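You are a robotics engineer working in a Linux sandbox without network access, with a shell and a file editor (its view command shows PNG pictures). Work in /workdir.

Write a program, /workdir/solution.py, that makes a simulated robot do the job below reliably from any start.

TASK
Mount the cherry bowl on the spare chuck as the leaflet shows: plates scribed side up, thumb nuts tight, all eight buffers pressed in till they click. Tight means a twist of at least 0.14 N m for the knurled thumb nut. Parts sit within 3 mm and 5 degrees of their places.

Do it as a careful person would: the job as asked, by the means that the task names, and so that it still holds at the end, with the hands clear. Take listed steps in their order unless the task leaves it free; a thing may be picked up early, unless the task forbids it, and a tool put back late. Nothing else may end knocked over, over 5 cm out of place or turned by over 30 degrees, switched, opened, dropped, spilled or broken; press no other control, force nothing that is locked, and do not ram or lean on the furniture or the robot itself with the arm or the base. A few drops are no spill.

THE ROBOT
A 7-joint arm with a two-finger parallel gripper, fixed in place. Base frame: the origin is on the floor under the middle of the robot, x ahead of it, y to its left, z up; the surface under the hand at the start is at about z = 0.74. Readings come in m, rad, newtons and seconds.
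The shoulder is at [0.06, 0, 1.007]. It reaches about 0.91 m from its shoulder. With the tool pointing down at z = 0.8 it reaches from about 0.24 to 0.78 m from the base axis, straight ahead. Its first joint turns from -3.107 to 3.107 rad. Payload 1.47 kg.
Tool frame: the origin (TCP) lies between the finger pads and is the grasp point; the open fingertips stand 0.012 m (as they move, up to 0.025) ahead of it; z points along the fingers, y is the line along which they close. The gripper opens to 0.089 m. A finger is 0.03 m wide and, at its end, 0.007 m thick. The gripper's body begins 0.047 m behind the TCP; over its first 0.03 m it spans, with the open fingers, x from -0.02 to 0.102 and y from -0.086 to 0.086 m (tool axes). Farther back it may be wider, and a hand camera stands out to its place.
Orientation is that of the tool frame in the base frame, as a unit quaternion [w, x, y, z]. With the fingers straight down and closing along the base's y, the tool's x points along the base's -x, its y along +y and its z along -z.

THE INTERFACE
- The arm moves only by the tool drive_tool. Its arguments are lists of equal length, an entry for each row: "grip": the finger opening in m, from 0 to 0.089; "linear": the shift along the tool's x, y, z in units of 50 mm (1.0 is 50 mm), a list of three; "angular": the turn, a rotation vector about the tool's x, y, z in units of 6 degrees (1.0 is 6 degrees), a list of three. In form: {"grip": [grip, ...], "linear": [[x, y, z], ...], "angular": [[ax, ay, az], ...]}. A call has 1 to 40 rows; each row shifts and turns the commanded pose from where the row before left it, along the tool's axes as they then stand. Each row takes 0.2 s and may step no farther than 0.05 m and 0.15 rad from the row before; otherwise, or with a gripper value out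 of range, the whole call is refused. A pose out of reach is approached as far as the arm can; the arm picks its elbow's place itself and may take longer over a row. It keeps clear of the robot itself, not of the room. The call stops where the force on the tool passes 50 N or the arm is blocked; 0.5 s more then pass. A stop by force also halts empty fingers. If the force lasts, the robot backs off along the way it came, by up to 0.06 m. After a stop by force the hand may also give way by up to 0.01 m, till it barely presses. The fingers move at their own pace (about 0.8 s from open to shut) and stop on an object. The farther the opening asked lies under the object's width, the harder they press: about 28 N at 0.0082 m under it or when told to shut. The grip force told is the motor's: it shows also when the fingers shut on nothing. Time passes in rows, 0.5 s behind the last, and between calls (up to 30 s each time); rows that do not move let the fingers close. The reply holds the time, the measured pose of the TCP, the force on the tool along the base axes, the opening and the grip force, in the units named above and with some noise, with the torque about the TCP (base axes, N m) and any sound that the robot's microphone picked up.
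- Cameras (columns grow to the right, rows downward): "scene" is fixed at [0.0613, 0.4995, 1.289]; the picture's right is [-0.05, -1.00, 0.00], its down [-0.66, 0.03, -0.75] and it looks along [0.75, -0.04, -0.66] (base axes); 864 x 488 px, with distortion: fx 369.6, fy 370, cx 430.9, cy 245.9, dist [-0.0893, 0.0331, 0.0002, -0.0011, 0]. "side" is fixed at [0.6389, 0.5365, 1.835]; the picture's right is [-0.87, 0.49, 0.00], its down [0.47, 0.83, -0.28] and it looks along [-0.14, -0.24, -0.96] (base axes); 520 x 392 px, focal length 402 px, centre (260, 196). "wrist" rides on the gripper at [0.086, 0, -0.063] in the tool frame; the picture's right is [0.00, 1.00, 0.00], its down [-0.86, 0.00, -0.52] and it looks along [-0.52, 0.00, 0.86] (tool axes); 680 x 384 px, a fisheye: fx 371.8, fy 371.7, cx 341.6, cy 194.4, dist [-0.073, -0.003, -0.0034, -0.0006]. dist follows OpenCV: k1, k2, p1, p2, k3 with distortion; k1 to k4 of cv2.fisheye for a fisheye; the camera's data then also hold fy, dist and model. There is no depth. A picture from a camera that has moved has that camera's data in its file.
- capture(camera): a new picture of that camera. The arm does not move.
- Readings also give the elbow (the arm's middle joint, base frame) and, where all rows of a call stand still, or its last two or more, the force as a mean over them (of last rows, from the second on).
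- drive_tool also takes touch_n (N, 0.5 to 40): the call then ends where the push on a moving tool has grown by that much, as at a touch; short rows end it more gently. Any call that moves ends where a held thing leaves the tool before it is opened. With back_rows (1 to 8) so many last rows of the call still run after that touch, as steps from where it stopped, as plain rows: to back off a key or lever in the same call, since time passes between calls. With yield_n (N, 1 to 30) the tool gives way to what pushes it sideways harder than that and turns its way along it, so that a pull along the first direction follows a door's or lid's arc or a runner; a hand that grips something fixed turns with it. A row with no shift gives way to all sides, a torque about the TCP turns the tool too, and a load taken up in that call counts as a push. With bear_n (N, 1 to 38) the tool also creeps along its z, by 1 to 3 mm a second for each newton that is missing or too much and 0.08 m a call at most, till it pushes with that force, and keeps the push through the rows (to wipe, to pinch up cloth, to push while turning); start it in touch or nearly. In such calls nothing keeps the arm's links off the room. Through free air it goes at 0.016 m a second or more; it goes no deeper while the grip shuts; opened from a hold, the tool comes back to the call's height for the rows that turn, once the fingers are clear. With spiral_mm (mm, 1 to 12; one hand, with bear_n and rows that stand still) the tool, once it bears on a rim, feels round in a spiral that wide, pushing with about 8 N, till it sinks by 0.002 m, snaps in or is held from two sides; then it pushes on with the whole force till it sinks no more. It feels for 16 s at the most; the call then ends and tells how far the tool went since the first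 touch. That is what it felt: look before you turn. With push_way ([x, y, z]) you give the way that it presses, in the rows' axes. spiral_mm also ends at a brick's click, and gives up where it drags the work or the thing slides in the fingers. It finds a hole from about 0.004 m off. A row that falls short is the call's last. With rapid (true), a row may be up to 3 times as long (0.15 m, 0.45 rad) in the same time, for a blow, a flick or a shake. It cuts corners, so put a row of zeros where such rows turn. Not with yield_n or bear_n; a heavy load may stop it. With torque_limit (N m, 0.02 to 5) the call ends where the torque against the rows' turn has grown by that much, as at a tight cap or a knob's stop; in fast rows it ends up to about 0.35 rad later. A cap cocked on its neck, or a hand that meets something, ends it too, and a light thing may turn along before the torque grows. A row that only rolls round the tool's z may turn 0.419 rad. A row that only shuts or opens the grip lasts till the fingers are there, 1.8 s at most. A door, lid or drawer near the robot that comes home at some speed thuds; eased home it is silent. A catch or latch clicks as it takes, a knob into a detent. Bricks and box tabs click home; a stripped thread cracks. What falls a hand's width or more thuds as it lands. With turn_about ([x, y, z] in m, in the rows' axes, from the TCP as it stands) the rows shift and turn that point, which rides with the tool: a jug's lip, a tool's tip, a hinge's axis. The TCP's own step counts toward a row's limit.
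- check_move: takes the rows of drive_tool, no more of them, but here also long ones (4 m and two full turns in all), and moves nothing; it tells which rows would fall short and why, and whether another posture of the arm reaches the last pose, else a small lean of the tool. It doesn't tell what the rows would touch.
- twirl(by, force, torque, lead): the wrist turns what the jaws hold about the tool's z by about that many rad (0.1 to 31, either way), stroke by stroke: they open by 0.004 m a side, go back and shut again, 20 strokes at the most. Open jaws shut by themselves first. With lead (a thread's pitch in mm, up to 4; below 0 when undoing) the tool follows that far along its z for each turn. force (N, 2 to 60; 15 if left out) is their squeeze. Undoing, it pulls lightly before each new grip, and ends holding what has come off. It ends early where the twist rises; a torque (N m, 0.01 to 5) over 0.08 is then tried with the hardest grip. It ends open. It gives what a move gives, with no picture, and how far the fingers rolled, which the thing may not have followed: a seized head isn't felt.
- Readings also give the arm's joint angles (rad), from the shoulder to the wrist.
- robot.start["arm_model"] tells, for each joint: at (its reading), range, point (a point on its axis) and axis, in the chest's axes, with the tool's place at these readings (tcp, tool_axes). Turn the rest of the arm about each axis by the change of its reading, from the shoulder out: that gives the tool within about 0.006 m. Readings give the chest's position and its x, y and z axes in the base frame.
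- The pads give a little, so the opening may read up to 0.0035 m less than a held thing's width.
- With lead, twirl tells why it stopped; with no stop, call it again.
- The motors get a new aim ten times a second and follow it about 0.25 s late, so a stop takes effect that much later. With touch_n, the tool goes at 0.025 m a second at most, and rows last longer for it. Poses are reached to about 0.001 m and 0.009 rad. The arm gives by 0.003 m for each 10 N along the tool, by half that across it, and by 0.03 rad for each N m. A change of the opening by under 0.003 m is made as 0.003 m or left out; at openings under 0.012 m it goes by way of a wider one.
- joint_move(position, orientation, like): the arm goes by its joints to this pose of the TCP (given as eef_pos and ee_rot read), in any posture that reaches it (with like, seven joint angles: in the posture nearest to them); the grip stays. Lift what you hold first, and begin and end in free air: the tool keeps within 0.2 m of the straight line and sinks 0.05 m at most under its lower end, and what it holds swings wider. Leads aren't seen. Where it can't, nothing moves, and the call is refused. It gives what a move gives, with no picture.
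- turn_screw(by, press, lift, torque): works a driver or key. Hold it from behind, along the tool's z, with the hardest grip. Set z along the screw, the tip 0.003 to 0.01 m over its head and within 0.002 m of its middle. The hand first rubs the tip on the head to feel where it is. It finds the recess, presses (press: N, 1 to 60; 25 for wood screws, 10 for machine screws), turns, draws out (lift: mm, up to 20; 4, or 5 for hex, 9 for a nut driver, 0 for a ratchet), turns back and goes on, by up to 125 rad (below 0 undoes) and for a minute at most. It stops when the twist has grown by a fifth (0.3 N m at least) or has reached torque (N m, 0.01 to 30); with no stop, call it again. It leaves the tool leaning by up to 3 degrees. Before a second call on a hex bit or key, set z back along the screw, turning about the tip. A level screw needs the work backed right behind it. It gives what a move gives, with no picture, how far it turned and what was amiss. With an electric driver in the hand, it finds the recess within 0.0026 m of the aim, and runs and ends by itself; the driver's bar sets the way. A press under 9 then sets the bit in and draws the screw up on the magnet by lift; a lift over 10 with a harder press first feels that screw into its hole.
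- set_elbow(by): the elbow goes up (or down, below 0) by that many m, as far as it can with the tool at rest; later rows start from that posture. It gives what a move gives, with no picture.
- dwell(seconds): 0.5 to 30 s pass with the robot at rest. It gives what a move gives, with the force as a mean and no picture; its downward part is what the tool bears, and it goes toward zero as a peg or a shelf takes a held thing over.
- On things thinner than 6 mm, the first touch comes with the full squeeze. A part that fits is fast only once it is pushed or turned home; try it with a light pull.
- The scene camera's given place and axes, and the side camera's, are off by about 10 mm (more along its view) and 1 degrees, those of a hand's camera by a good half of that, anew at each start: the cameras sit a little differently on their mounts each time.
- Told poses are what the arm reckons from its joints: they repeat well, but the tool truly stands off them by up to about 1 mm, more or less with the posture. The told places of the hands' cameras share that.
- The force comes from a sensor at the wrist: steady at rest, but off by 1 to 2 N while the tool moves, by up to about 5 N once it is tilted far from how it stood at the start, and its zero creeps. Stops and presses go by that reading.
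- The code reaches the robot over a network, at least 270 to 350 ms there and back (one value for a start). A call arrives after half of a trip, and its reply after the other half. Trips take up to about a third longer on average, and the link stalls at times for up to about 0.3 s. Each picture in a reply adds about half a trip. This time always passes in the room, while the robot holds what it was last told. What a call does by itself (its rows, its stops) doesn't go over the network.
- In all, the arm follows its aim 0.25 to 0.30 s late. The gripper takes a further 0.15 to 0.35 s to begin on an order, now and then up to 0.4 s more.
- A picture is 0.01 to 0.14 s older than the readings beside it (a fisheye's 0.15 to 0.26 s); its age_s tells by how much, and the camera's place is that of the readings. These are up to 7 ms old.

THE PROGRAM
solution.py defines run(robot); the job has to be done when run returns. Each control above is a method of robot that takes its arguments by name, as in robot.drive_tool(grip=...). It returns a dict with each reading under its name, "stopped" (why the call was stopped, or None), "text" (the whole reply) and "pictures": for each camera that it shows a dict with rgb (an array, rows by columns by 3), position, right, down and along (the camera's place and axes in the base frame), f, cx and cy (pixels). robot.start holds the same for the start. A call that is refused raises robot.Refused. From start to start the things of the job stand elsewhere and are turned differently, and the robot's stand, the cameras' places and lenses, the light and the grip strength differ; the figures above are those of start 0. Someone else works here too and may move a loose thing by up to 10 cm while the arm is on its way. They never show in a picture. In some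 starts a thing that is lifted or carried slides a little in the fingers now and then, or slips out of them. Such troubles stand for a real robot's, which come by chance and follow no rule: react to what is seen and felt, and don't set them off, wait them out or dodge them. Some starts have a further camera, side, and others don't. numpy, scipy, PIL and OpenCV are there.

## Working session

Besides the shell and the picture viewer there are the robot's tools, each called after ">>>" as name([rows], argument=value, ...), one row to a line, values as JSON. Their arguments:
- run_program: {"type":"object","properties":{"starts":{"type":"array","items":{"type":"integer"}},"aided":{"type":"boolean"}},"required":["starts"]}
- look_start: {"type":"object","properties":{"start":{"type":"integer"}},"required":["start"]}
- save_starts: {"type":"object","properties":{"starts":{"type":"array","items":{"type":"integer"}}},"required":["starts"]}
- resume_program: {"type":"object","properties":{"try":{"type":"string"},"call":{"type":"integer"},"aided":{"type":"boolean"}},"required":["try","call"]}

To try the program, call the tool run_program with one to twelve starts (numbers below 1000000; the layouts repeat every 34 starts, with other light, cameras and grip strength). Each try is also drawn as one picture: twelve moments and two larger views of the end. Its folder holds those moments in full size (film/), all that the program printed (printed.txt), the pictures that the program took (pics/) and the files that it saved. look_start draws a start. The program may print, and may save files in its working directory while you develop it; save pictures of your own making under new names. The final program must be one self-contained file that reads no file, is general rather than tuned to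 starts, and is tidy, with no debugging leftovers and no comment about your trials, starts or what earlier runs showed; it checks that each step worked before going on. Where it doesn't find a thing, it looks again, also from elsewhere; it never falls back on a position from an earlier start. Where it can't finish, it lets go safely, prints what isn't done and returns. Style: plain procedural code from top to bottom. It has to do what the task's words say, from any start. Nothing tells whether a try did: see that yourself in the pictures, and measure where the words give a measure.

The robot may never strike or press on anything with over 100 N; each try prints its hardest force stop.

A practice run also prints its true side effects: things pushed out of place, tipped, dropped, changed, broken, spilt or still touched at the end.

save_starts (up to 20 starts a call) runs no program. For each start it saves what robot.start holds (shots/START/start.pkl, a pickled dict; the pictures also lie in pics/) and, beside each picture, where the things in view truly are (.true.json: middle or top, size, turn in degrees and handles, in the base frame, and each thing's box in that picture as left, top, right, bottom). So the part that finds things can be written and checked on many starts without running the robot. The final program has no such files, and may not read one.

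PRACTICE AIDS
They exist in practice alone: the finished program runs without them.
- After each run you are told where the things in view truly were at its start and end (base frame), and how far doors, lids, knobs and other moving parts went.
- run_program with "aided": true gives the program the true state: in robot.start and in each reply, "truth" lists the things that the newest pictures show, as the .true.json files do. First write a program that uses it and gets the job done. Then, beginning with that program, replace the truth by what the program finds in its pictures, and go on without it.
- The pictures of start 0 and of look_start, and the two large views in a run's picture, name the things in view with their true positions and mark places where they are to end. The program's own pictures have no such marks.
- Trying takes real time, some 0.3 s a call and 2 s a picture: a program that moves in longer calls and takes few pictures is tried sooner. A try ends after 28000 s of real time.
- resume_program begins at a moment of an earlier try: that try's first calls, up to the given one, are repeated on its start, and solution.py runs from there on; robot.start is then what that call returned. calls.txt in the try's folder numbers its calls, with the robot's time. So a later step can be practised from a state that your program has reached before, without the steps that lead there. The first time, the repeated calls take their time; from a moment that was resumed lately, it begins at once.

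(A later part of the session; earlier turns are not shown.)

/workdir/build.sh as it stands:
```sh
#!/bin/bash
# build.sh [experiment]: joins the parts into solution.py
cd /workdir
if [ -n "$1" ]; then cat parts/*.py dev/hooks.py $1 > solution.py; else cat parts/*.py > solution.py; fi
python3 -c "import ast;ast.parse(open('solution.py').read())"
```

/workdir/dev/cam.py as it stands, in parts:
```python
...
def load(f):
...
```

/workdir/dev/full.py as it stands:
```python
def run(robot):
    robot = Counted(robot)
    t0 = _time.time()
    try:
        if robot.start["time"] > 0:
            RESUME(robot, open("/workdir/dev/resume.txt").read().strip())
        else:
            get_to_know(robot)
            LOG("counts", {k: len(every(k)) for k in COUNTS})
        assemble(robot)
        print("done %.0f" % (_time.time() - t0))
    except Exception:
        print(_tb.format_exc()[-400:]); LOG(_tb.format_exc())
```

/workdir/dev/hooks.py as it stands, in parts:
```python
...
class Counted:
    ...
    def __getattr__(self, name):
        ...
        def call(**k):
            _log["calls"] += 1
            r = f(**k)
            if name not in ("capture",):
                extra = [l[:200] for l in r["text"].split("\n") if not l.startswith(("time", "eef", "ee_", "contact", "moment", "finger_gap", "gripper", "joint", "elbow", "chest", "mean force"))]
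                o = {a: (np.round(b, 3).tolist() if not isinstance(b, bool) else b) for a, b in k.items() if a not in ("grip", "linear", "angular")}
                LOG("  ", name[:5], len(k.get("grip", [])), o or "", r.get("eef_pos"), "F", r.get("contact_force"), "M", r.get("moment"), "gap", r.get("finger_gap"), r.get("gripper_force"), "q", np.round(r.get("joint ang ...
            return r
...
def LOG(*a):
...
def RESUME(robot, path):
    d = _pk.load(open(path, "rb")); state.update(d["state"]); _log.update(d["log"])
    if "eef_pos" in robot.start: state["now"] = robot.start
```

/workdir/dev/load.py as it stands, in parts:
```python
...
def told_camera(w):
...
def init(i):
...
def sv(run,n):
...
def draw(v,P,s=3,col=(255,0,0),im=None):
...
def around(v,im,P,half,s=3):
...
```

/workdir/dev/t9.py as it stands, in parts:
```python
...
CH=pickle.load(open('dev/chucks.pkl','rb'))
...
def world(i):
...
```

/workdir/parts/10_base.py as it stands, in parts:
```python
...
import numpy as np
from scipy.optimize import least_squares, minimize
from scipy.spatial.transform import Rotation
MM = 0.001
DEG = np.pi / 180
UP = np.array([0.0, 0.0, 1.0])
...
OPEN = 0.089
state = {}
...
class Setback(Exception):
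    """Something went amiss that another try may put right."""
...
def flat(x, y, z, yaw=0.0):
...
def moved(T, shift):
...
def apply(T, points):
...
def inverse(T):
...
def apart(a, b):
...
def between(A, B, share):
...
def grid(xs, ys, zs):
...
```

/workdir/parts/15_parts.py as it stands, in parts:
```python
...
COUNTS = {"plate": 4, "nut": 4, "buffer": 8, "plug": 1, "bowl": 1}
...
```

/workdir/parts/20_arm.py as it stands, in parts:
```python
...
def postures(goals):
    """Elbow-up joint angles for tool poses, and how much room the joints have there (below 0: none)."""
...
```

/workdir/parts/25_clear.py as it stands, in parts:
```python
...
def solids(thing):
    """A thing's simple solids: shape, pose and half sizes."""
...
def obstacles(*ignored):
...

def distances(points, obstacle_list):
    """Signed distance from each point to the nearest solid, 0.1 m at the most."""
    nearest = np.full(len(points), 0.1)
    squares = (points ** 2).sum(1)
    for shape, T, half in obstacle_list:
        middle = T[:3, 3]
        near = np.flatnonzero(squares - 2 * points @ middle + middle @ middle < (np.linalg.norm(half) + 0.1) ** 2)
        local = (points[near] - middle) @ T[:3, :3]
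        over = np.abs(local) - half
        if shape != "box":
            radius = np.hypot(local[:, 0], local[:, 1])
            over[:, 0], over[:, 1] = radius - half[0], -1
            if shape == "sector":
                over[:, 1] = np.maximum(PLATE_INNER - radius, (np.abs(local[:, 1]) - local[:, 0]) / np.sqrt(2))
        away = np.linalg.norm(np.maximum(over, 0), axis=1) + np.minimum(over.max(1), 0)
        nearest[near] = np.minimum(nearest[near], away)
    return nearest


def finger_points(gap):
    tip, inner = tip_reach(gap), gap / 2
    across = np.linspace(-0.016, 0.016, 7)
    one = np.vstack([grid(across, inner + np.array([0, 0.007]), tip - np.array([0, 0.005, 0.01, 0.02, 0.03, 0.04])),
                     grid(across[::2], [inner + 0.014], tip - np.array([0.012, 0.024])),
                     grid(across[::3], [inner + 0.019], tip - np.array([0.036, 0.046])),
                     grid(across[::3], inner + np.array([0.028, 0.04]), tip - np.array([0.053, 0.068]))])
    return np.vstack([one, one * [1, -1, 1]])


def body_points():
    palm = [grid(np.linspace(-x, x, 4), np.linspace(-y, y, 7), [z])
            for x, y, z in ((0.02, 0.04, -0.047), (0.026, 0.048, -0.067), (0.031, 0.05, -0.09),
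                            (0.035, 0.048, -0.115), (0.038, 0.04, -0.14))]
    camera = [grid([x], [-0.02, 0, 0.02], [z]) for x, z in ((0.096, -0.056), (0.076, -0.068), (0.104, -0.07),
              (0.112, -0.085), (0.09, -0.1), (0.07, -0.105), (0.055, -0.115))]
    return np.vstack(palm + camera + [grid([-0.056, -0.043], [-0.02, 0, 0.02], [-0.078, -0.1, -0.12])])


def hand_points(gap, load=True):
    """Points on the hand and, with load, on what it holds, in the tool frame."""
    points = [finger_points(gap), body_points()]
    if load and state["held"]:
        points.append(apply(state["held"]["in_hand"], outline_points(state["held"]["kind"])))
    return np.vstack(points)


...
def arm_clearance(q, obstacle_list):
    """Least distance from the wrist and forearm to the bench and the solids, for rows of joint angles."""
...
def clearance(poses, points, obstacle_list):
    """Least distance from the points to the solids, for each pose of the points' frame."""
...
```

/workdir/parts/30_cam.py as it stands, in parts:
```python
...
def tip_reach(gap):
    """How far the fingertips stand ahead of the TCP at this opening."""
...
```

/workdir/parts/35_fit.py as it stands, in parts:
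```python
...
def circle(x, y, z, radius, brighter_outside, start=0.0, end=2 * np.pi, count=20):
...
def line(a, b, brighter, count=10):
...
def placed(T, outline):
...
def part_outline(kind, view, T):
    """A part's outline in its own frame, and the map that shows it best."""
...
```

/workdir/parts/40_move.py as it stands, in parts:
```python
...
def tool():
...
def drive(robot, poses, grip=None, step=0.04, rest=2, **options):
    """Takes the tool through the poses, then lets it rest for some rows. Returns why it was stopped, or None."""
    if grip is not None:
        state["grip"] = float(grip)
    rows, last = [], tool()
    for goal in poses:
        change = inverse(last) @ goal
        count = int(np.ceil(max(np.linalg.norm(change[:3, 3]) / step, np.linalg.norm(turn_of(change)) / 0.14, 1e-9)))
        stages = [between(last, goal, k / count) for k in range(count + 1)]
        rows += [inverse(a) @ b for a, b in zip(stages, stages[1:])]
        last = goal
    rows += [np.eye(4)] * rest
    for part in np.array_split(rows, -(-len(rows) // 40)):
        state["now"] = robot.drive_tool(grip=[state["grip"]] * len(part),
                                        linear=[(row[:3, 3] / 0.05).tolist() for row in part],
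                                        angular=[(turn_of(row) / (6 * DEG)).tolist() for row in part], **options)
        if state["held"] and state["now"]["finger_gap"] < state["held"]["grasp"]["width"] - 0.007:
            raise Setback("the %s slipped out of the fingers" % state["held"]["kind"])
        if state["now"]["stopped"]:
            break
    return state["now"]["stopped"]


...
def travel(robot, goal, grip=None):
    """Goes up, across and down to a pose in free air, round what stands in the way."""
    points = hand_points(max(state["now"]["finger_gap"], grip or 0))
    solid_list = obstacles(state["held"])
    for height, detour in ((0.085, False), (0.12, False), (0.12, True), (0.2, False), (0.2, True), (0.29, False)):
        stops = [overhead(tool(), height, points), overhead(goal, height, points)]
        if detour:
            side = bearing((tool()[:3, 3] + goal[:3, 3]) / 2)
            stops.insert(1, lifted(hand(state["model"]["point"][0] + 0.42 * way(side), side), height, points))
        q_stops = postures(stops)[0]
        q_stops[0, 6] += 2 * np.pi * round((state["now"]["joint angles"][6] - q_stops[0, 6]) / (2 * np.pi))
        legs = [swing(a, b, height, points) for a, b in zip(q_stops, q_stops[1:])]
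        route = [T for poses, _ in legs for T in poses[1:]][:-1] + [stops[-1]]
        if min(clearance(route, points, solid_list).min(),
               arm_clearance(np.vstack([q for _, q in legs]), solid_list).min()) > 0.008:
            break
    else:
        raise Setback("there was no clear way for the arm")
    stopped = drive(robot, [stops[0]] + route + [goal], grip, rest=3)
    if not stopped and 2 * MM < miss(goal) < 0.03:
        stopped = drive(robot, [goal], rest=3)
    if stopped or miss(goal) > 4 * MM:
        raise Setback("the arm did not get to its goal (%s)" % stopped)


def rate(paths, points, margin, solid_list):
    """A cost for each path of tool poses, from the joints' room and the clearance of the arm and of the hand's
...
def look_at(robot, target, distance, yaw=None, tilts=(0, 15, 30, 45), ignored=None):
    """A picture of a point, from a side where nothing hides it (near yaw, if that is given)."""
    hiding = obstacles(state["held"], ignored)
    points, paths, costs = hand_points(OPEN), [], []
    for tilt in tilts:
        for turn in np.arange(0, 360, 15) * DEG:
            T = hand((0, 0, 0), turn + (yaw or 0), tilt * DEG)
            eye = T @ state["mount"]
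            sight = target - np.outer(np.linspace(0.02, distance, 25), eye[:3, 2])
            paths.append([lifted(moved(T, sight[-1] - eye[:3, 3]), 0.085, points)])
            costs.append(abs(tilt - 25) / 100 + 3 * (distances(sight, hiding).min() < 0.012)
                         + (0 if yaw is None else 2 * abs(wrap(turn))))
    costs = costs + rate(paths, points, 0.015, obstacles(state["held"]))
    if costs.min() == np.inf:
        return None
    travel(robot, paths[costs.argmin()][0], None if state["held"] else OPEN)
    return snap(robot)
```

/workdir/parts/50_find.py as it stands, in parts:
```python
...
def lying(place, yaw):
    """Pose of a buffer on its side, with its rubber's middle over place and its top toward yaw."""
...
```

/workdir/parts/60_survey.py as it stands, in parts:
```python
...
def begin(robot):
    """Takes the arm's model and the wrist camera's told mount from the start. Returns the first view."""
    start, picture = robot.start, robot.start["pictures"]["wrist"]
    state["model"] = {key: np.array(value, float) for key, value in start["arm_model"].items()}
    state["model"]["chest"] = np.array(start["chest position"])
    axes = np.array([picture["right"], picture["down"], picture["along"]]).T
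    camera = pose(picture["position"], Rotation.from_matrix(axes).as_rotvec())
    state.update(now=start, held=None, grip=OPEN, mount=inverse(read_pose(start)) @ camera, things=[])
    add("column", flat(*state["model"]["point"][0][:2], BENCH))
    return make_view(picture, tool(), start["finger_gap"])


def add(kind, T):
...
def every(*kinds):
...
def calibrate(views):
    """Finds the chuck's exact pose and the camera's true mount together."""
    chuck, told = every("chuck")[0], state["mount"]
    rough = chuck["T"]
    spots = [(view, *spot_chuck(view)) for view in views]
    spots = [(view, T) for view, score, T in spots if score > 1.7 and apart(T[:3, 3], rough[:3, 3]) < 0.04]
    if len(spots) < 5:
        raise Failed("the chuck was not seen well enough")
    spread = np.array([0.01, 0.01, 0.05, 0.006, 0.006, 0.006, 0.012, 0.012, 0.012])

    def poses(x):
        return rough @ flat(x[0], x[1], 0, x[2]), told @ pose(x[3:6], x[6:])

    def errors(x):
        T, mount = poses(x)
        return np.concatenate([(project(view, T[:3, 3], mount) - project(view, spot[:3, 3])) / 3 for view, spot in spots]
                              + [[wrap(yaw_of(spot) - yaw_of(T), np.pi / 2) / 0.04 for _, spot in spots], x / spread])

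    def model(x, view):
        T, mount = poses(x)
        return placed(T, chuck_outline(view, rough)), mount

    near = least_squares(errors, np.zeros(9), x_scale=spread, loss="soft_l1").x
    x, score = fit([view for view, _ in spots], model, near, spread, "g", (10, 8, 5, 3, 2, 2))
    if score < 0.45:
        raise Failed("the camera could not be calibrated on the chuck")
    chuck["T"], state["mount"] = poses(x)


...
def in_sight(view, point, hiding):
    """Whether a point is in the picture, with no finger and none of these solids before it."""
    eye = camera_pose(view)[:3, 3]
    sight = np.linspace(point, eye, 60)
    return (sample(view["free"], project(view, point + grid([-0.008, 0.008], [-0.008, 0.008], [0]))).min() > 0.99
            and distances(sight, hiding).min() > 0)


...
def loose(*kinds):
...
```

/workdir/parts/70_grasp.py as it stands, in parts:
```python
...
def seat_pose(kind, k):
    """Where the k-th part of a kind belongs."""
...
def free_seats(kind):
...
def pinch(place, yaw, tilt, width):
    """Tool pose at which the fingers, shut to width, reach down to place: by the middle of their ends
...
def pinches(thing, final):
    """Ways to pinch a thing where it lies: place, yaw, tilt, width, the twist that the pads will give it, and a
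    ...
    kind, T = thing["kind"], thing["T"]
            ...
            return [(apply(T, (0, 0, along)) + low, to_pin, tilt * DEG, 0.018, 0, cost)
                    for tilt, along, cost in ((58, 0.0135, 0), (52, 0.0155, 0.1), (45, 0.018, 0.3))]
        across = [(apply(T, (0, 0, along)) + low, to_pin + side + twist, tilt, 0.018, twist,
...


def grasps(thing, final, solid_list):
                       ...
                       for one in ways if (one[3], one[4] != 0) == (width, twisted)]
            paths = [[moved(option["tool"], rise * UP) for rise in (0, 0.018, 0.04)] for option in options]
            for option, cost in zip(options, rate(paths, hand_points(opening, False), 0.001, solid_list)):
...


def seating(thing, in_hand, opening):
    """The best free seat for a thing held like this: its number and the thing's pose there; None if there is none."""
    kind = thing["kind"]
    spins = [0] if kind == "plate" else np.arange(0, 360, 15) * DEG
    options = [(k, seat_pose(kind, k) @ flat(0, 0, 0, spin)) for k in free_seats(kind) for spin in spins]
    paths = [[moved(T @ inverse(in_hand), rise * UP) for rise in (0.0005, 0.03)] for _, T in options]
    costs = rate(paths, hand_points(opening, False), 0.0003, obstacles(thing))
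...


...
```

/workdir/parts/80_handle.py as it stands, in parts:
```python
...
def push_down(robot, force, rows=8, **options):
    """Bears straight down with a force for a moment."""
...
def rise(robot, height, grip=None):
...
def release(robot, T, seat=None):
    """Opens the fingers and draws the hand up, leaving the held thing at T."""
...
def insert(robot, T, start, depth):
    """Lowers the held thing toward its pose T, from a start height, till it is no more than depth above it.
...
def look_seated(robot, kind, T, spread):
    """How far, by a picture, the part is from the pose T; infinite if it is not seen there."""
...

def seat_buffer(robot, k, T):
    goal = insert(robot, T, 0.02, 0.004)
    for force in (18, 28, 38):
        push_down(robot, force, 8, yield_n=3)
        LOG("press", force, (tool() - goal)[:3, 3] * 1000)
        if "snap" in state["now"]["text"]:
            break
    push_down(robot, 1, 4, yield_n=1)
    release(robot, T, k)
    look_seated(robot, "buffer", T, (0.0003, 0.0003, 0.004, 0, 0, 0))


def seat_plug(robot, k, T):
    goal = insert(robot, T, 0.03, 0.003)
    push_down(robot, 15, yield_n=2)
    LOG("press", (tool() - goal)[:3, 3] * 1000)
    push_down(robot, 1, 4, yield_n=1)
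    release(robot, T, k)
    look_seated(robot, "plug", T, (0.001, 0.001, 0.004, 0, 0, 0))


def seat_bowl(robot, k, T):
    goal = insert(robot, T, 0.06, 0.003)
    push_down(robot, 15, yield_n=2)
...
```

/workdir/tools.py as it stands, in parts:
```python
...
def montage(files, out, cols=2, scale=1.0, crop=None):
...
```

```bash
cd /workdir && cat > tmp/a.py <<'E'
exec(open('/workdir/dev/load.py').read())
init(0)
ims=[]
for n in (89,60,30,0,99):
    d=pickle.load(open(f'runs/016_start0/s{n:02d}.pkl','rb')); w=d['pic']
    K=np.array([[w['f'],0,w['cx']],[0,w['fy'],w['cy']],[0,0,1]]); C=told_camera(w)
    def pr(P):
        X=apply(inverse(C)@d['tool'],P); return cv2.projectPoints(X,np.zeros(3),np.zeros(3),K,np.array(w['dist'],float))[0][:,0]
    # rectified plane x=0 of the tool (y=0 for the last)
    s=0.0005; a,b=np.meshgrid(np.arange(-0.11,0.11,s),np.arange(-0.15,0.04,s))
    P=np.stack([0*a,a,b] if n!=99 else [a,0*a,b],-1).reshape(-1,3)
    im=cv2.remap(w['rgb'],pr(P).reshape(*a.shape,2).astype(np.float32),None,cv2.INTER_CUBIC)
    im=(255*(im/255.)**0.6).astype(np.uint8)
    for p in hand_points(d['gap'],False):
        cv2.circle(im,(int((p[1 if n!=99 else 0]+0.11)/s),int((p[2]+0.15)/s)),1,(255,0,0),-1)
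    for k in range(-10,11,2):
        cv2.line(im,(int((k*0.01+0.11)/s),0),(int((k*0.01+0.11)/s),6),(255,255,0),1)
    for k in range(-14,4,2):
        cv2.line(im,(0,int((k*0.01+0.15)/s)),(6,int((k*0.01+0.15)/s)),(255,255,0),1)
    ims.append(im)
tools.montage(ims,'tmp/m.png',3,1)
E
python3 tmp/a.py
```

```text
(no output)
```

View /workdir/tmp/m.png

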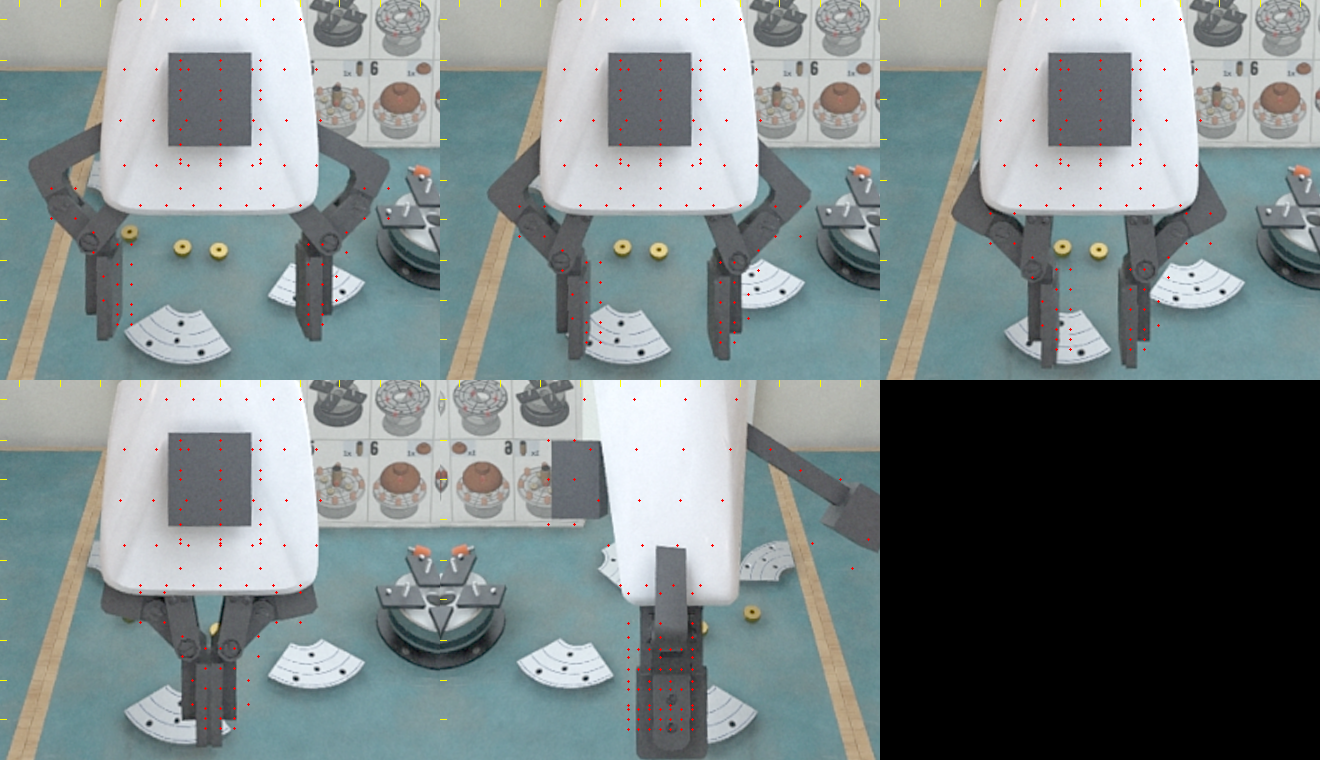

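```bash
cd /workdir && python3 - <<'E'
import re
s=open('parts/25_clear.py').read()
a=s.index('def finger_points'); b=s.index('def hand_points')
s=s[:a]+'''def finger_points(gap):
    tip, inner = tip_reach(gap), gap / 2
    swing_out = np.arcsin((inner - 0.009) / 0.055) + 28.4 * DEG
    elbow = np.array([0.035 + 0.056 * np.sin(swing_out), 0.056 * np.cos(swing_out) - 0.091])
    linkage = np.vstack([np.linspace([inner + 0.026, tip - 0.05], elbow, 5), np.linspace(elbow, [0.045, -0.095], 4)[1:3]])
    across = np.linspace(-0.016, 0.016, 7)
    one = np.vstack([grid(across, inner + np.array([0, 0.007]), tip - np.array([0, 0.005, 0.01, 0.02, 0.03, 0.04])),
                     grid([-0.009, 0, 0.009], [inner + 0.014], tip - np.array([0.012, 0.024, 0.034])),
                     grid(across[::2], [inner + 0.018], [tip - 0.043]),
                     [(x, y, z) for x in (-0.008, 0.008) for y, z in linkage]])
    return np.vstack([one, one * [1, -1, 1]])


def body_points():
    palm = [grid(np.linspace(-x, x, 4), np.linspace(-y, y, 7), [z])
            for x, y, z in ((0.022, 0.048, -0.047), (0.026, 0.051, -0.067), (0.031, 0.051, -0.09),
                            (0.035, 0.048, -0.115), (0.038, 0.043, -0.14))]
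    camera = [grid([x], [-0.02, 0, 0.02], [z]) for x, z in ((0.096, -0.056), (0.076, -0.068), (0.104, -0.07),
              (0.112, -0.085), (0.09, -0.1), (0.07, -0.105), (0.055, -0.115))]
    return np.vstack(palm + camera + [grid([-0.056, -0.043], [-0.02, 0, 0.02], [-0.078, -0.1, -0.12])])


'''+s[b:]
open('parts/25_clear.py','w').write(s)
E
W=150 ./L 014 | awk '{split($2,a,"#"); if (a[2]>=445 && a[2]<=459) print}' | grep -v drive
cat > tmp/a.py <<'E'
exec(open('/workdir/dev/load.py').read())
d=pickle.load(open('runs/014_start0/c0445.pkl','rb')); state.update(d['state'])
print(free_seats('buffer'), [seat_pose('buffer',k)[:2,3] for k in range(8)])
th=loose('buffer')[0]; print(th['T'][:3,3])
for k in free_seats('buffer'):
  for one in pinches(th,True):
    ih=inverse(pinch(*one[:4]))@th['T']
    print('tilt',one[2]/DEG)
    for spin in range(0,360,20):
        T=seat_pose('buffer',k)@flat(0,0,0,spin*DEG)@inverse(ih)
        q,room=postures([T]); P=hand_points(0.025,False)
        ds={t['kind']+str(t['seat']):distances(apply(T,P),solids(t)).min() for t in state['things'] if t is not th}
        w=min(ds,key=ds.get)
        print('  ',int(np.degrees(np.arctan2(T[1,0],T[0,0]))),'room %.2f'%room[0],w,'%.4f'%ds[w],P[distances(apply(T,P),obstacles(th)).argmin()],'arm %.3f'%arm_clearance(q,obstacles(th))[0]) if room[0]>-1 else 0
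E
python3 tmp/a.py
```

```text
1866 #445 CHECKPOINT <lambda>
1870 #447 snap 117
1870 #447 PART buffer [0.5313, -0.1798, 0.749] direct
1881 #449 snap 118
1881 #449 hover buffer 0.5307 0.7917
1888 #454 snap 119
1888 #454 grip buffer [-0.3918, 0.8831, 0.0] [-0.0, 0.0, 0.0] 0.5758
1888 #454 SETBACK the buffer lies badly in the fingers
1900 #459 CHECKPOINT <lambda>
[0, 4] [array([0.5734, 0.2408]), array([0.5735, 0.1842]), array([0.4766, 0.2807]), array([0.5333, 0.2808]), array([0.4368, 0.1839]), array([0.4366, 0.2406]), array([0.5335, 0.1441]), array([0.4769, 0.144 ])]
[ 0.5426 -0.1755  0.749 ]
tilt 58.00000000000001
   -179 room 0.13 plate0 -0.0028 [0.016  0.0125 0.0251] arm 0.035
   -159 room -0.15 plate0 -0.0028 [0.016  0.0125 0.0251] arm 0.035
   -139 room -0.01 plate0 -0.0028 [0.016  0.0125 0.0251] arm 0.035
   -119 room 0.27 plate0 -0.0028 [0.016  0.0125 0.0251] arm 0.035
   -99 room 0.54 plate0 -0.0028 [0.016  0.0125 0.0251] arm 0.035
   -79 room 0.81 nut0 -0.0029 [0.009  0.0265 0.0131] arm 0.035
   -59 room 1.06 plate0 -0.0028 [0.016  0.0125 0.0251] arm 0.035
   -39 room 0.67 plate0 -0.0028 [0.016  0.0125 0.0251] arm 0.035
   -19 room 0.28 plate0 -0.0028 [0.016  0.0195 0.0251] arm 0.035
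   0 room 0.01 plate0 -0.0000 [0.0107 0.0195 0.0251] arm 0.035
   60 room 0.13 plate0 -0.0023 [ 0.016  -0.0195  0.0251] arm 0.035
   80 room 0.47 plate0 -0.0028 [ 0.016  -0.0125  0.0251] arm 0.035
   100 room 0.90 plate0 -0.0028 [ 0.016  -0.0125  0.0251] arm 0.035
   120 room 0.94 plate0 -0.0028 [ 0.016  -0.0125  0.0251] arm 0.035
   140 room 0.68 plate0 -0.0028 [0.016  0.0125 0.0251] arm 0.035
   160 room 0.41 plate0 -0.0028 [0.016  0.0125 0.0251] arm 0.035
tilt 52.0
   -179 room 0.13 plate0 -0.0035 [0.016  0.0125 0.0251] arm 0.035
   -159 room -0.37 plate0 -0.0035 [0.016  0.0125 0.0251] arm 0.035
   -139 room -0.02 plate0 -0.0035 [0.016  0.0125 0.0251] arm 0.035
   -119 room 0.29 plate0 -0.0035 [0.016  0.0125 0.0251] arm 0.035
   -99 room 0.58 plate0 -0.0035 [0.016  0.0125 0.0251] arm 0.035
   -79 room 0.86 plate0 -0.0035 [0.016  0.0125 0.0251] arm 0.035
   -59 room 1.06 plate0 -0.0035 [0.016  0.0125 0.0251] arm 0.035
   -39 room 0.53 plate0 -0.0035 [0.016  0.0125 0.0251] arm 0.035
   -19 room 0.09 plate0 -0.0035 [0.016  0.0195 0.0251] arm 0.035
   80 room 0.29 plate0 -0.0035 [ 0.016  -0.0125  0.0251] arm 0.035
   100 room 0.78 plate0 -0.0035 [ 0.016  -0.0125  0.0251] arm 0.035
   120 room 1.00 plate0 -0.0035 [ 0.016  -0.0125  0.0251] arm 0.035
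   140 room 0.73 plate0 -0.0035 [0.016  0.0125 0.0251] arm 0.035
   160 room 0.44 plate0 -0.0035 [0.016  0.0125 0.0251] arm 0.035
tilt 45.0
   -179 room 0.21 plate0 -0.0038 [0.016  0.0125 0.0251] arm 0.035
   -159 room -0.60 plate0 -0.0038 [0.016  0.0125 0.0251] arm 0.035
   -139 room 0.04 plate0 -0.0038 [0.016  0.0125 0.0251] arm 0.035
   -119 room 0.36 plate0 -0.0038 [0.016  0.0125 0.0251] arm 0.035
   -99 room 0.65 plate0 -0.0038 [0.016  0.0125 0.0251] arm 0.035
   -79 room 0.94 plate0 -0.0038 [0.016  0.0125 0.0251] arm 0.035
   -59 room 0.96 plate0 -0.0038 [0.016  0.0125 0.0251] arm 0.035
   -39 room 0.36 plate0 -0.0038 [0.016  0.0125 0.0251] arm 0.035
   80 room 0.10 plate0 -0.0038 [ 0.016  -0.0125  0.0251] arm 0.035
   100 room 0.65 plate0 -0.0038 [ 0.016  -0.0125  0.0251] arm 0.035
   120 room 1.09 plate0 -0.0038 [ 0.016  -0.0125  0.0251] arm 0.035
   140 room 0.80 plate0 -0.0038 [ 0.016  -0.0125  0.0251] arm 0.035
   160 room 0.51 plate0 -0.0038 [0.016  0.0125 0.0251] arm 0.035
tilt 58.00000000000001
   0 room 1.17 plate2 -0.0028 [0.016  0.0125 0.0251] arm 0.035
   20 room 1.12 plate2 -0.0028 [0.016  0.0125 0.0251] arm 0.035
   40 room 1.14 plate2 -0.0028 [0.016  0.0125 0.0251] arm 0.035
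   60 room 1.17 plate2 -0.0028 [0.016  0.0125 0.0251] arm 0.035
   80 room 1.03 plate2 -0.0028 [0.016  0.0125 0.0251] arm 0.035
   100 room 0.86 nut2 -0.0029 [0.009  0.0265 0.0131] arm 0.035
   120 room 0.68 plate2 -0.0028 [0.016  0.0125 0.0251] arm 0.035
   140 room 0.51 plate2 -0.0028 [0.016  0.0125 0.0251] arm 0.035
   160 room 0.36 plate2 -0.0028 [0.016  0.0195 0.0251] arm 0.035
   -179 room 0.11 plate2 -0.0000 [0.0107 0.0195 0.0251] arm 0.035
   -159 room -0.21 plate2 0.0028 [0.0053 0.0125 0.0251] arm 0.035
   -139 room -0.07 plate2 0.0009 [ 0.0107 -0.0195  0.0251] arm 0.035
   -119 room 0.23 plate2 -0.0023 [ 0.016  -0.0195  0.0251] arm 0.035
   -99 room 0.42 plate2 -0.0028 [ 0.016  -0.0125  0.0251] arm 0.035
   -79 room 0.58 plate2 -0.0028 [ 0.016  -0.0125  0.0251] arm 0.035
   -59 room 0.76 plate2 -0.0028 [ 0.016  -0.0125  0.0251] arm 0.035
   -39 room 0.94 plate2 -0.0028 [0.016  0.0125 0.0251] arm 0.035
   -19 room 1.09 plate2 -0.0028 [0.016  0.0125 0.0251] arm 0.035
tilt 52.0
   0 room 1.04 plate2 -0.0035 [0.016  0.0125 0.0251] arm 0.035
   20 room 0.99 plate2 -0.0035 [0.016  0.0125 0.0251] arm 0.035
   40 room 1.00 plate2 -0.0035 [0.016  0.0125 0.0251] arm 0.035
   60 room 1.08 plate2 -0.0035 [0.016  0.0125 0.0251] arm 0.035
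   80 room 1.12 plate2 -0.0035 [0.016  0.0125 0.0251] arm 0.035
   100 room 0.92 plate2 -0.0035 [0.016  0.0125 0.0251] arm 0.035
   120 room 0.71 plate2 -0.0035 [0.016  0.0125 0.0251] arm 0.035
   140 room 0.51 plate2 -0.0035 [0.016  0.0125 0.0251] arm 0.035
   160 room 0.35 plate2 -0.0035 [0.016  0.0195 0.0251] arm 0.035
   -179 room 0.16 plate2 -0.0002 [0.0107 0.0125 0.0251] arm 0.035
   -159 room -0.53 plate2 0.0031 [0.0053 0.0125 0.0251] arm 0.027
   -139 room -0.02 plate2 -0.0002 [ 0.0107 -0.0195  0.0251] arm 0.035
   -119 room 0.28 plate2 -0.0035 [ 0.016  -0.0195  0.0251] arm 0.035
   -99 room 0.41 plate2 -0.0035 [ 0.016  -0.0125  0.0251] arm 0.035
   -79 room 0.59 plate2 -0.0035 [ 0.016  -0.0125  0.0251] arm 0.035
   -59 room 0.80 plate2 -0.0035 [ 0.016  -0.0125  0.0251] arm 0.035
   -39 room 1.00 plate2 -0.0035 [0.016  0.0125 0.0251] arm 0.035
   -19 room 1.15 plate2 -0.0035 [0.016  0.0125 0.0251] arm 0.035
tilt 45.0
   0 room 0.89 plate2 -0.0038 [0.016  0.0125 0.0251] arm 0.035
   20 room 0.83 plate2 -0.0038 [0.016  0.0125 0.0251] arm 0.035
   40 room 0.84 plate2 -0.0038 [0.016  0.0125 0.0251] arm 0.035
   60 room 0.94 plate2 -0.0038 [0.016  0.0125 0.0251] arm 0.035
   80 room 1.08 plate2 -0.0038 [0.016  0.0125 0.0251] arm 0.035
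   100 room 0.99 plate2 -0.0038 [0.016  0.0125 0.0251] arm 0.035
   120 room 0.75 plate2 -0.0038 [0.016  0.0125 0.0251] arm 0.035
   140 room 0.53 plate2 -0.0038 [0.016  0.0125 0.0251] arm 0.035
   160 room 0.34 plate2 -0.0038 [0.016  0.0125 0.0251] arm 0.035
   -179 room 0.26 plate2 -0.0007 [0.016  0.0195 0.0251] arm 0.035
   -159 room -0.82 plate2 0.0012 [0.0107 0.0125 0.0251] arm 0.019
   -139 room -0.20 plate2 -0.0001 [ 0.0107 -0.0125  0.0251] arm 0.035
   -119 room 0.28 plate2 -0.0038 [ 0.016  -0.0125  0.0251] arm 0.035
   -99 room 0.41 plate2 -0.0038 [ 0.016  -0.0125  0.0251] arm 0.035
   -79 room 0.61 plate2 -0.0038 [ 0.016  -0.0125  0.0251] arm 0.035
   -59 room 0.85 plate2 -0.0038 [ 0.016  -0.0125  0.0251] arm 0.035
   -39 room 1.09 plate2 -0.0038 [ 0.016  -0.0125  0.0251] arm 0.035
   -19 room 1.02 plate2 -0.0038 [0.016  0.0125 0.0251] arm 0.035
```

```bash
cd /workdir && cat dev/t9.py; head -c 600 dev/stats.py; ls tmp | head -30
```

```text
exec(open('/workdir/dev/load.py').read())
import time
CH=pickle.load(open('dev/chucks.pkl','rb'))
CH[19]=flat(0.5042,0.1124,BENCH); CH[27]=flat(0.5544,-0.0383,BENCH)
def world(i):
    init(i); B=CH[i].copy(); B[2,3]=BENCH; state['bench']=B
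    add('column',flat(0.06,0,BENCH)); add('chuck',moved(B,JAW_HEIGHT*UP)); add('leaflet',B@flat(0.19,0,0)); add('rack',B@flat(0.08,-0.234,0))
    for t in truth(i): add(t['name'].split()[-1],true_T(t))
def job(i):
    world(i); out=[]; t0=time.time(); n=[0,0,0]
    for th in loose(*COUNTS):
        if final_grasp(th): n[0]+=1; continue
        gs=grasps(th,False,obstacles(th)); m=middle_of(th); b=apply(inverse(state['bench']),m)
        if gs:
            n[1]+=1
            if resting_place(th,inverse(gs[0]['tool'])@th['T'],gs[0]['opening']) is None: out.append('NOPLACE '+th['kind'])
            continue
        n[2]+=1; out.append('%s r%.2f b(%.2f,%.2f)'%(th['kind'],apart(m,(0.06,0)),b[0],b[1]))
    return '%d %s %.0fs %s'%(i,n,time.time()-t0,' | '.join(out))
if __name__=='__main__':
    from multiprocessing import Pool
    for r in Pool().imap(job,[i for i in range(34) if i in CH]): print(r)
import sys,json; sys.path.insert(0,'dev')
from cam import *
from PIL import Image
import collections
D=collections.defaultdict(list)
for i in range(34):
    s=pickle.load(open(f'shots/{i}/start.pkl','rb')); w=s['pictures']['wrist']
    im=w['rgb'].astype(float)+4
    lr=np.log(im[...,0]/im[...,1]); lb=np.log(im[...,2]/im[...,1]); L=np.log(im.mean(-1))
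    m=(lr<-0.3)&(lb>-0.15)&(im[...,1]>50)
    t=np.array([np.median(lr[m]),np.median(lb[m]),np.median(L[m])])
    D['table'].append(t)
    D['table_p99'].append([np.percentile(lr[(lr<-0.1)&(lb>-0.15)],95),0,0])
    for th in json.load(open(f'shota.py
m.png
m2.png
sc0.png
sc12.png
sc18.png
sc24.png
sc30.png
sc6.png
```

```bash
cd /workdir && python3 - <<'E'
def sub(f,a,b):
    s=open(f).read(); assert s.count(a)==1,(f,a,s.count(a)); open(f,'w').write(s.replace(a,b))
sub('parts/10_base.py','least_squares, minimize','least_squares')
sub('parts/25_clear.py','''def distances(points, obstacle_list):
    """Signed distance from each point to the nearest solid, 0.1 m at the most."""''','''def distances(points, obstacle_list, filled=True):
    """Signed distance from each point to the nearest solid, 0.1 m at the most. With filled, the room under
    a level solid counts as taken, so that the way up from a free point is free too."""''')
sub('parts/25_clear.py','''        over = np.abs(local) - half
''','''        over = np.abs(local) - half
        if filled and T[2, 2] > 0.99:
            over[:, 2] = local[:, 2] - half[2]
''')
sub('parts/40_move.py','distances(sight, hiding).min() < 0.012','distances(sight, hiding, False).min() < 0.012')
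sub('parts/60_survey.py','distances(sight, hiding).min() > 0','distances(sight, hiding, False).min() > 0')
sub('parts/40_move.py','''        if state["held"] and state["now"]["finger_gap"] < state["held"]["grasp"]["width"] - 0.007:
            raise Setback("the %s slipped out of the fingers" % state["held"]["kind"])
        if state["now"]["stopped"]:
            break
    return state["now"]["stopped"]
''','''        state["clicks"] += "heard: snap" in state["now"]["text"]
        if state["held"] and not holding():
            raise Setback("the %s slipped out of the fingers" % state["held"]["kind"])
        if state["now"]["stopped"] or "out of reach" in state["now"]["text"]:
            return state["now"]["stopped"] or "out of reach"
    return None


def holding():
    return state["now"]["finger_gap"] > state["held"]["grasp"]["width"] - 0.007
''')
sub('parts/60_survey.py','held=None, grip=OPEN,','held=None, grip=OPEN, clicks=0,')
sub('parts/40_move.py','''        if min(clearance(route, points, solid_list).min(),
               arm_clearance(np.vstack([q for _, q in legs]), solid_list).min()) > 0.008:
            break
''','''        ramps = [clearance([between(low, high, share) for share in np.linspace(0, 1, 8)], points, solid_list)
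                 for low, high in ((tool(), stops[0]), (goal, stops[-1]))]
        if (all(ramp.min() > min(ramp[0], 0.005) - 1 * MM for ramp in ramps)
                and clearance(route, points, solid_list).min() > 0.008
                and arm_clearance(np.vstack([q for _, q in legs]), solid_list).min() > 0.008):
            break
''')
sub('parts/70_grasp.py','for rise in (0, 0.018, 0.04)] for option','for rise in (0, 0.04)] for option')
sub('parts/70_grasp.py','((58, 0.0135, 0), (52, 0.0155, 0.1), (45, 0.018, 0.3))','((64, 0.0125, 0.05), (58, 0.0135, 0), (52, 0.0155, 0.1), (45, 0.018, 0.3))')
sub('parts/70_grasp.py','''for rise in (0.0005, 0.03)] for _, T in options]''','''for rise in (short, 0.03)] for _, T in options]''')
sub('parts/70_grasp.py','''    spins = [0] if kind''','''    short = 0.0046 if kind == "buffer" else 0.0005
    spins = [0] if kind''')
s=open('parts/80_handle.py').read()
a=s.index('def seat_buffer'); b=s.index('def seat_plug')
s=s[:a]+'''def seat_buffer(robot, k, T):
    thing, clicks = state["held"], state["clicks"]
    insert(robot, T, 0.02, 0.0055)
    release(robot, T, k)
    look_seated(robot, "buffer", T, (0.001, 0.001, 0.004, 0.1, 0.1, 0))
    options = [pinch(apply(T, (0, 0, 0.022)), yaw, 0, 0) for yaw in np.arange(0, 360, 15) * DEG]
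    goal = options[rate([[option] for option in options], hand_points(0), 0.002, obstacles(thing)).argmin()]
    travel(robot, moved(goal, 0.016 * UP), 0)
    drive(robot, [moved(goal, -0.003 * UP)], step=0.003, touch_n=3)
    LOG("top", (tool() - goal)[:3, 3] * 1000)
    for force in (15, 26, 38):
        push_down(robot, force, 8)
        LOG("press", force, (tool() - goal)[:3, 3] * 1000, state["clicks"] - clicks)
        if state["clicks"] > clicks:
            break
    else:
        drive(robot, [moved(tool(), -0.005 * UP)], step=0.0005, touch_n=9)
        LOG("press more", (tool() - goal)[:3, 3] * 1000, state["clicks"] - clicks)
    rise(robot, 0.045)
    look_seated(robot, "buffer", T, (0.0003, 0.0003, 0.004, 0, 0, 0))


'''+s[b:]
open('parts/80_handle.py','w').write(s)
E
cat > tmp/a.py <<'E'
exec(open('/workdir/dev/t9.py').read().split("if __name__")[0])
for i in sorted(CH):
    world(i); state['things']=state['things'][:4]
    for kind in ('plate','nut','buffer'):
        for k in range(COUNTS[kind]): add(kind,seat_pose(kind,k))['seat']=k
    th={'kind':'buffer','T':lying((0.4,0),0),'seat':None}
    out=[]
    for one in pinches(th,True):
        ih=inverse(pinch(*one[:4]))@th['T']; ok=''
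        for b in every('buffer'):
            k=b['seat']; b['seat']=None
            ok+='.' if seating(b,ih,0.032) else 'X'
            b['seat']=k
        out.append(ok)
    if 'X' in ''.join(out): print(i,'%.2f'%apart(state['bench'][:3,3],(0.06,0)),out)
E
time python3 tmp/a.py
```

```text
real	0m51.531s
user	0m51.107s
sys	0m0.110s
```

```bash
cd /workdir && sed -i 's/d = _pk.load(open(path, "rb")); state.update(d\["state"\])/d = _pk.load(open(path, "rb")); state.update(clicks=0); state.update(d["state"])/; s/if not l.startswith(("time",/if not l.startswith(("stops so far", "time",/' dev/hooks.py && echo /workdir/runs/014_start0/c0445.pkl > dev/resume.txt && ./build.sh dev/full.py && sed -n '443,447p' runs/014_start0/calls.txt
```

```text
443 1862.6 s drive_tool
444 1864.1 s drive_tool
445 1865.8 s drive_tool
446 1870.4 s drive_tool
447 1870.8 s capture
```

>>> resume_program(try="runs/014_start0", call=445)

```text
start 0: the program ran to its end; ended at 2125 s after 101 calls; force stops 1, the hardest at 50 N; side effects: none; picture: runs/017_start0/film.png
truly, at the start (base frame, m): quarter plate middle [0.447, 0.365, 0.746], turned -171.0 degrees; quarter plate middle [0.621, 0.415, 0.746], turned 91.0 degrees; quarter plate middle [0.382, 0.524, 0.746], turned 170.0 degrees; quarter plate middle [0.616, 0.629, 0.746], turned -44.0 degrees; padded support plug middle [0.429, 0.058, 0.775], turned 59.0 degrees; upturned cherry bowl middle [0.442, -0.078, 0.769], turned -168.0 degrees; knurled thumb nut middle [0.493, 0.477, 0.747], turned 128.0 degrees; knurled thumb nut middle [0.725, 0.403, 0.747], turned 126.0 degrees; knurled thumb nut middle [0.498, 0.523, 0.747], turned 138.0 degrees; knurled thumb nut middle [0.522, 0.593, 0.747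], turned -39.0 degrees; rubber buffer middle [0.494, 0.096, 0.749], turned -119.0 degrees; rubber buffer middle [0.642, 0.176, 0.749], turned -118.0 degrees; rubber buffer middle [0.626, 0.124, 0.749], turned -9.0 degrees; rubber buffer middle [0.662, 0.026, 0.749], turned -27.0 degrees; rubber buffer middle [0.428, 0.13, 0.749], turned -111.0 degrees; rubber buffer middle [0.586, -0.204, 0.749], turned -140.0 degrees
truly, at the end (base frame, m): quarter plate middle [0.453, 0.212, 0.812], turned 180.0 degrees; quarter plate middle [0.505, 0.265, 0.812], turned 90.0 degrees; quarter plate middle [0.557, 0.212, 0.812], turned 0.0 degrees; quarter plate middle [0.505, 0.16, 0.812], turned -90.0 degrees; padded support plug middle [0.504, 0.212, 0.819], turned 59.0 degrees; upturned cherry bowl middle [0.504, 0.213, 0.847], turned -138.0 degrees; knurled thumb nut middle [0.505, 0.252, 0.825], turned 89.0 degrees; knurled thumb nut middle [0.505, 0.173, 0.825], turned 101.0 degrees; knurled thumb nut middle [0.465, 0.213, 0.825], turned 108.0 degrees; knurled thumb nut middle [0.545, 0.213, 0.825], turned -134.0 degrees; rubber buffer middle [0.533, 0.144, 0.824], turned -50.0 degrees; rubber buffer middle [0.573, 0.241, 0.824], turned 70.0 degrees; rubber buffer middle [0.477, 0.281, 0.824], turned 109.0 degrees; rubber buffer middle [0.437, 0.241, 0.824], turned 177.0 degrees; rubber buffer middle [0.476, 0.144, 0.824], turned -122.0 degrees; rubber buffer middle [0.573, 0.184, 0.824], turned -15.0 degrees
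done 250
```

View /workdir/runs/017_start0/film.png

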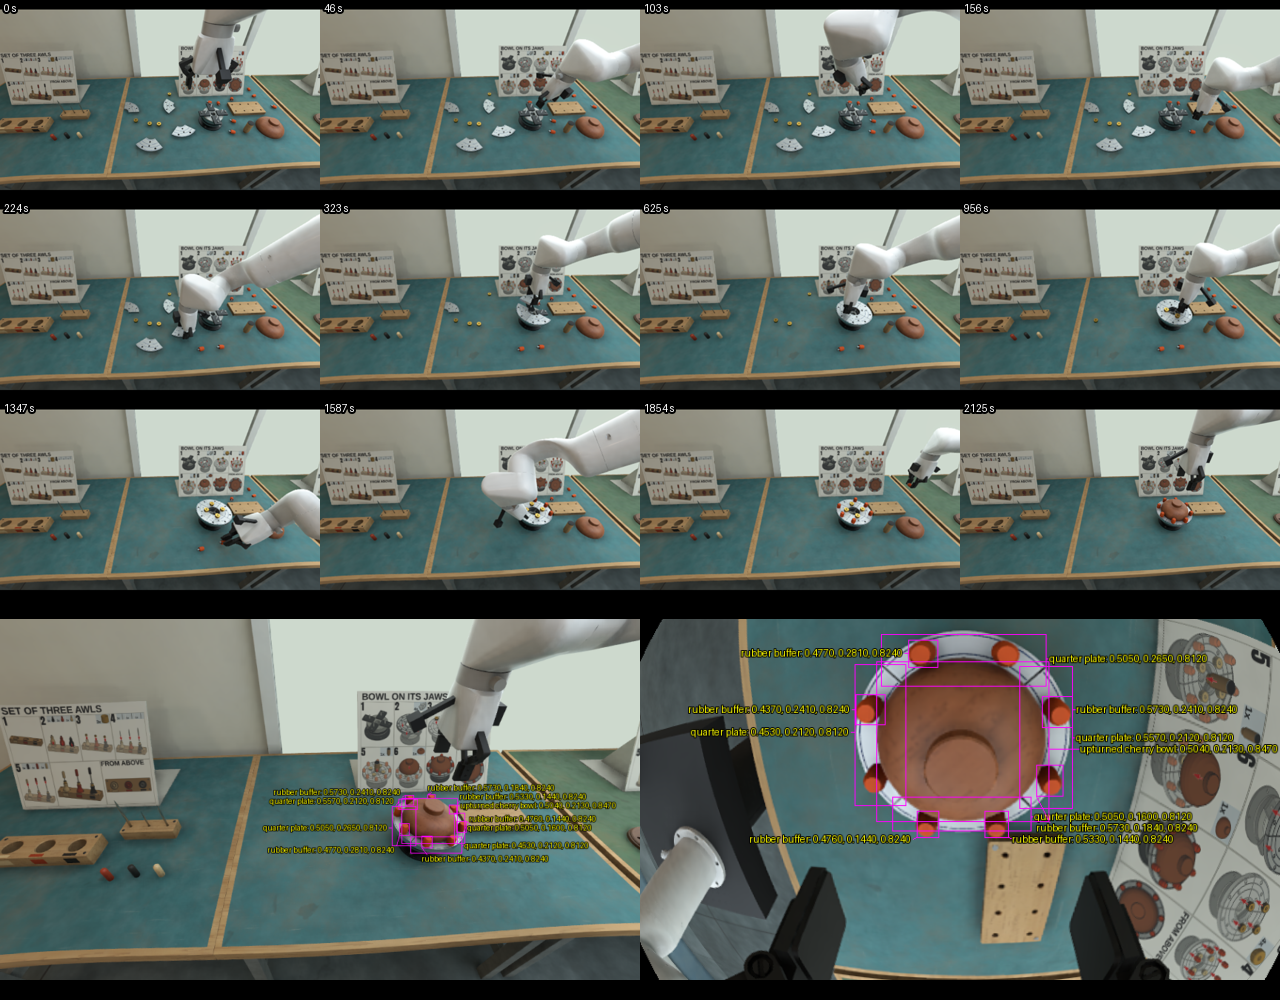

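```bash
cd /workdir && W=130 ./L 017 | grep -v -e ' drive ' -e CHECKP -e ' snap '
```

```text
1870 #447 PART buffer [0.5315, -0.1799, 0.749] direct
1879 #449 hover buffer 0.4985 0.7292
1887 #454 grip buffer [-0.436, 0.8039, 0.0] [-0.0, 0.0, 0.0] 0.4857
1897 #457 grip buffer [-0.1968, 0.422, 0.0] [0.0, 0.0, -0.0] 0.1471
1902 #459 touch [-0.5037, 0.4714, 3.5756]
1904 #460 bear [-0.7037, 0.3714, 3.4756]
1908 #463 seated buffer [0.3201, 0.2648, 0.6058] [0.3269, 3.8671, 0.0] 0.8125
1917 #465 top [0.0497, 0.3704, 0.2414]
1919 #466 press 15 [0.5497, 0.5704, -1.0586] 1
1921 #468 seated buffer [-0.3822, 0.4285, -0.9835] [0.0, -0.0, -0.0] 0.9556
1929 #470 PART buffer [0.6397, 0.1713, 0.749] aside
1938 #472 hover buffer 0.6304 0.7708
1947 #477 grip buffer [-0.3562, -0.3973, 0.0] [-0.0, 0.0, -0.0] 0.8421
1964 #483 PART buffer [0.6507, 0.1226, 0.749] direct
1972 #485 hover buffer 0.2068 0.8333
1980 #490 grip buffer [-0.0721, 0.8833, 0.0] [-0.0, 0.0, 0.0] 0.5758
1991 #493 grip buffer [2.0718, 0.0833, 0.0] [-0.0, 0.0, 0.0] 0.2812
1996 #495 touch [0.4728, -0.5659, 3.808]
1998 #496 bear [0.4728, -0.4659, 3.708]
2002 #499 seated buffer [-0.0198, -1.6528, 0.7251] [0.1295, 4.6586, 0.0] 0.9167
2012 #501 top [0.2204, 0.0809, 0.4414]
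2015 #502 press 15 [0.6204, 0.3809, 0.2414] 0
2017 #503 press 26 [0.3204, 0.2809, -1.2586] 1
2019 #505 seated buffer [0.138, -0.5752, 0.4984] [0.0, 0.0, 0.0] 0.8182
2029 #507 PART plug [0.4293, 0.0572, 0.795] direct
2035 #509 hover plug 1.5094 0.5625
2044 #514 grip plug [-0.4118, 0.2633, 0.0] [-0.0, 0.0, 0.0] 0.3824
2050 #516 grip plug [0.9873, 0.6652, 0.0] [-0.0, 0.0, -0.0] 0.3333
2056 #518 touch [-0.7432, 0.8633, -2.8995]
2058 #519 bear [0.3568, 0.7633, -6.2995]
2061 #520 press [0.2568, 0.8633, -6.3995]
2066 #524 seated plug [0.1136, 1.273, 2.4304] [-0.0, -0.0, -0.0] 0.1667
2081 #528 PART bowl [0.4427, -0.0781, 0.79] direct
2086 #530 hover bowl 1.0234 0.4444
2095 #535 grip bowl [0.0544, 1.1892, -0.0] [-0.0, -0.0, 0.0] 0.4737
2104 #537 grip bowl [-0.1736, 0.1001, -0.0] [-0.0, -0.0, -0.0] 0.3
2111 #539 touch [0.1445, 0.0118, -0.1031]
2114 #540 bear [1.1445, 0.4118, -0.3031]
2116 #541 press [1.2445, 0.5118, -0.3031]
2122 #545 seated bowl [-0.8254, 0.1687, 2.8111] [0.0, 0.0, -0.0] 0.7708
```

```bash
cd /workdir && W=100 ./L 017 | grep ' snap ' | tail -11 | tr '\n' ' '; cat > tmp/a.py <<'E'
exec(open('/workdir/dev/load.py').read())
import os
ns=sorted(int(f[-7:-4]) for f in glob.glob('runs/017_start0/v*.pkl'))[-11:]
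ims=[]
for n in ns:
    v=sv('017_start0',n)
    kind='plug' if n<ns[5] else 'bowl'
    th=every(kind)[0]; T=th['T']
    if state['held']: T=v['tool']@th['in_hand']
    if kind=='plug' and th['seat'] is not None: T=moved(T,-0.006*UP)
    im=draw(v,placed(T,part_outline(kind,v,T)[0])[0],2,(0,255,0))
    c=around(v,im,apply(T,(0,0,0.04)),90 if kind=='plug' else 140,2); c=cv2.resize(c,(360,360)); cv2.putText(c,str(n),(5,20),0,0.6,(255,255,0),2); ims.append(c)
tools.montage(ims,'tmp/m.png',4,1)
E
python3 tmp/a.py
```

```text
2019 #505 snap 131 2029 #507 snap 132 2035 #509 snap 133 2044 #514 snap 134 2050 #516 snap 135 2066 #524 snap 136 2081 #528 snap 137 2086 #530 snap 138 2095 #535 snap 139 2104 #537 snap 140 2122 #545 snap 141 
```

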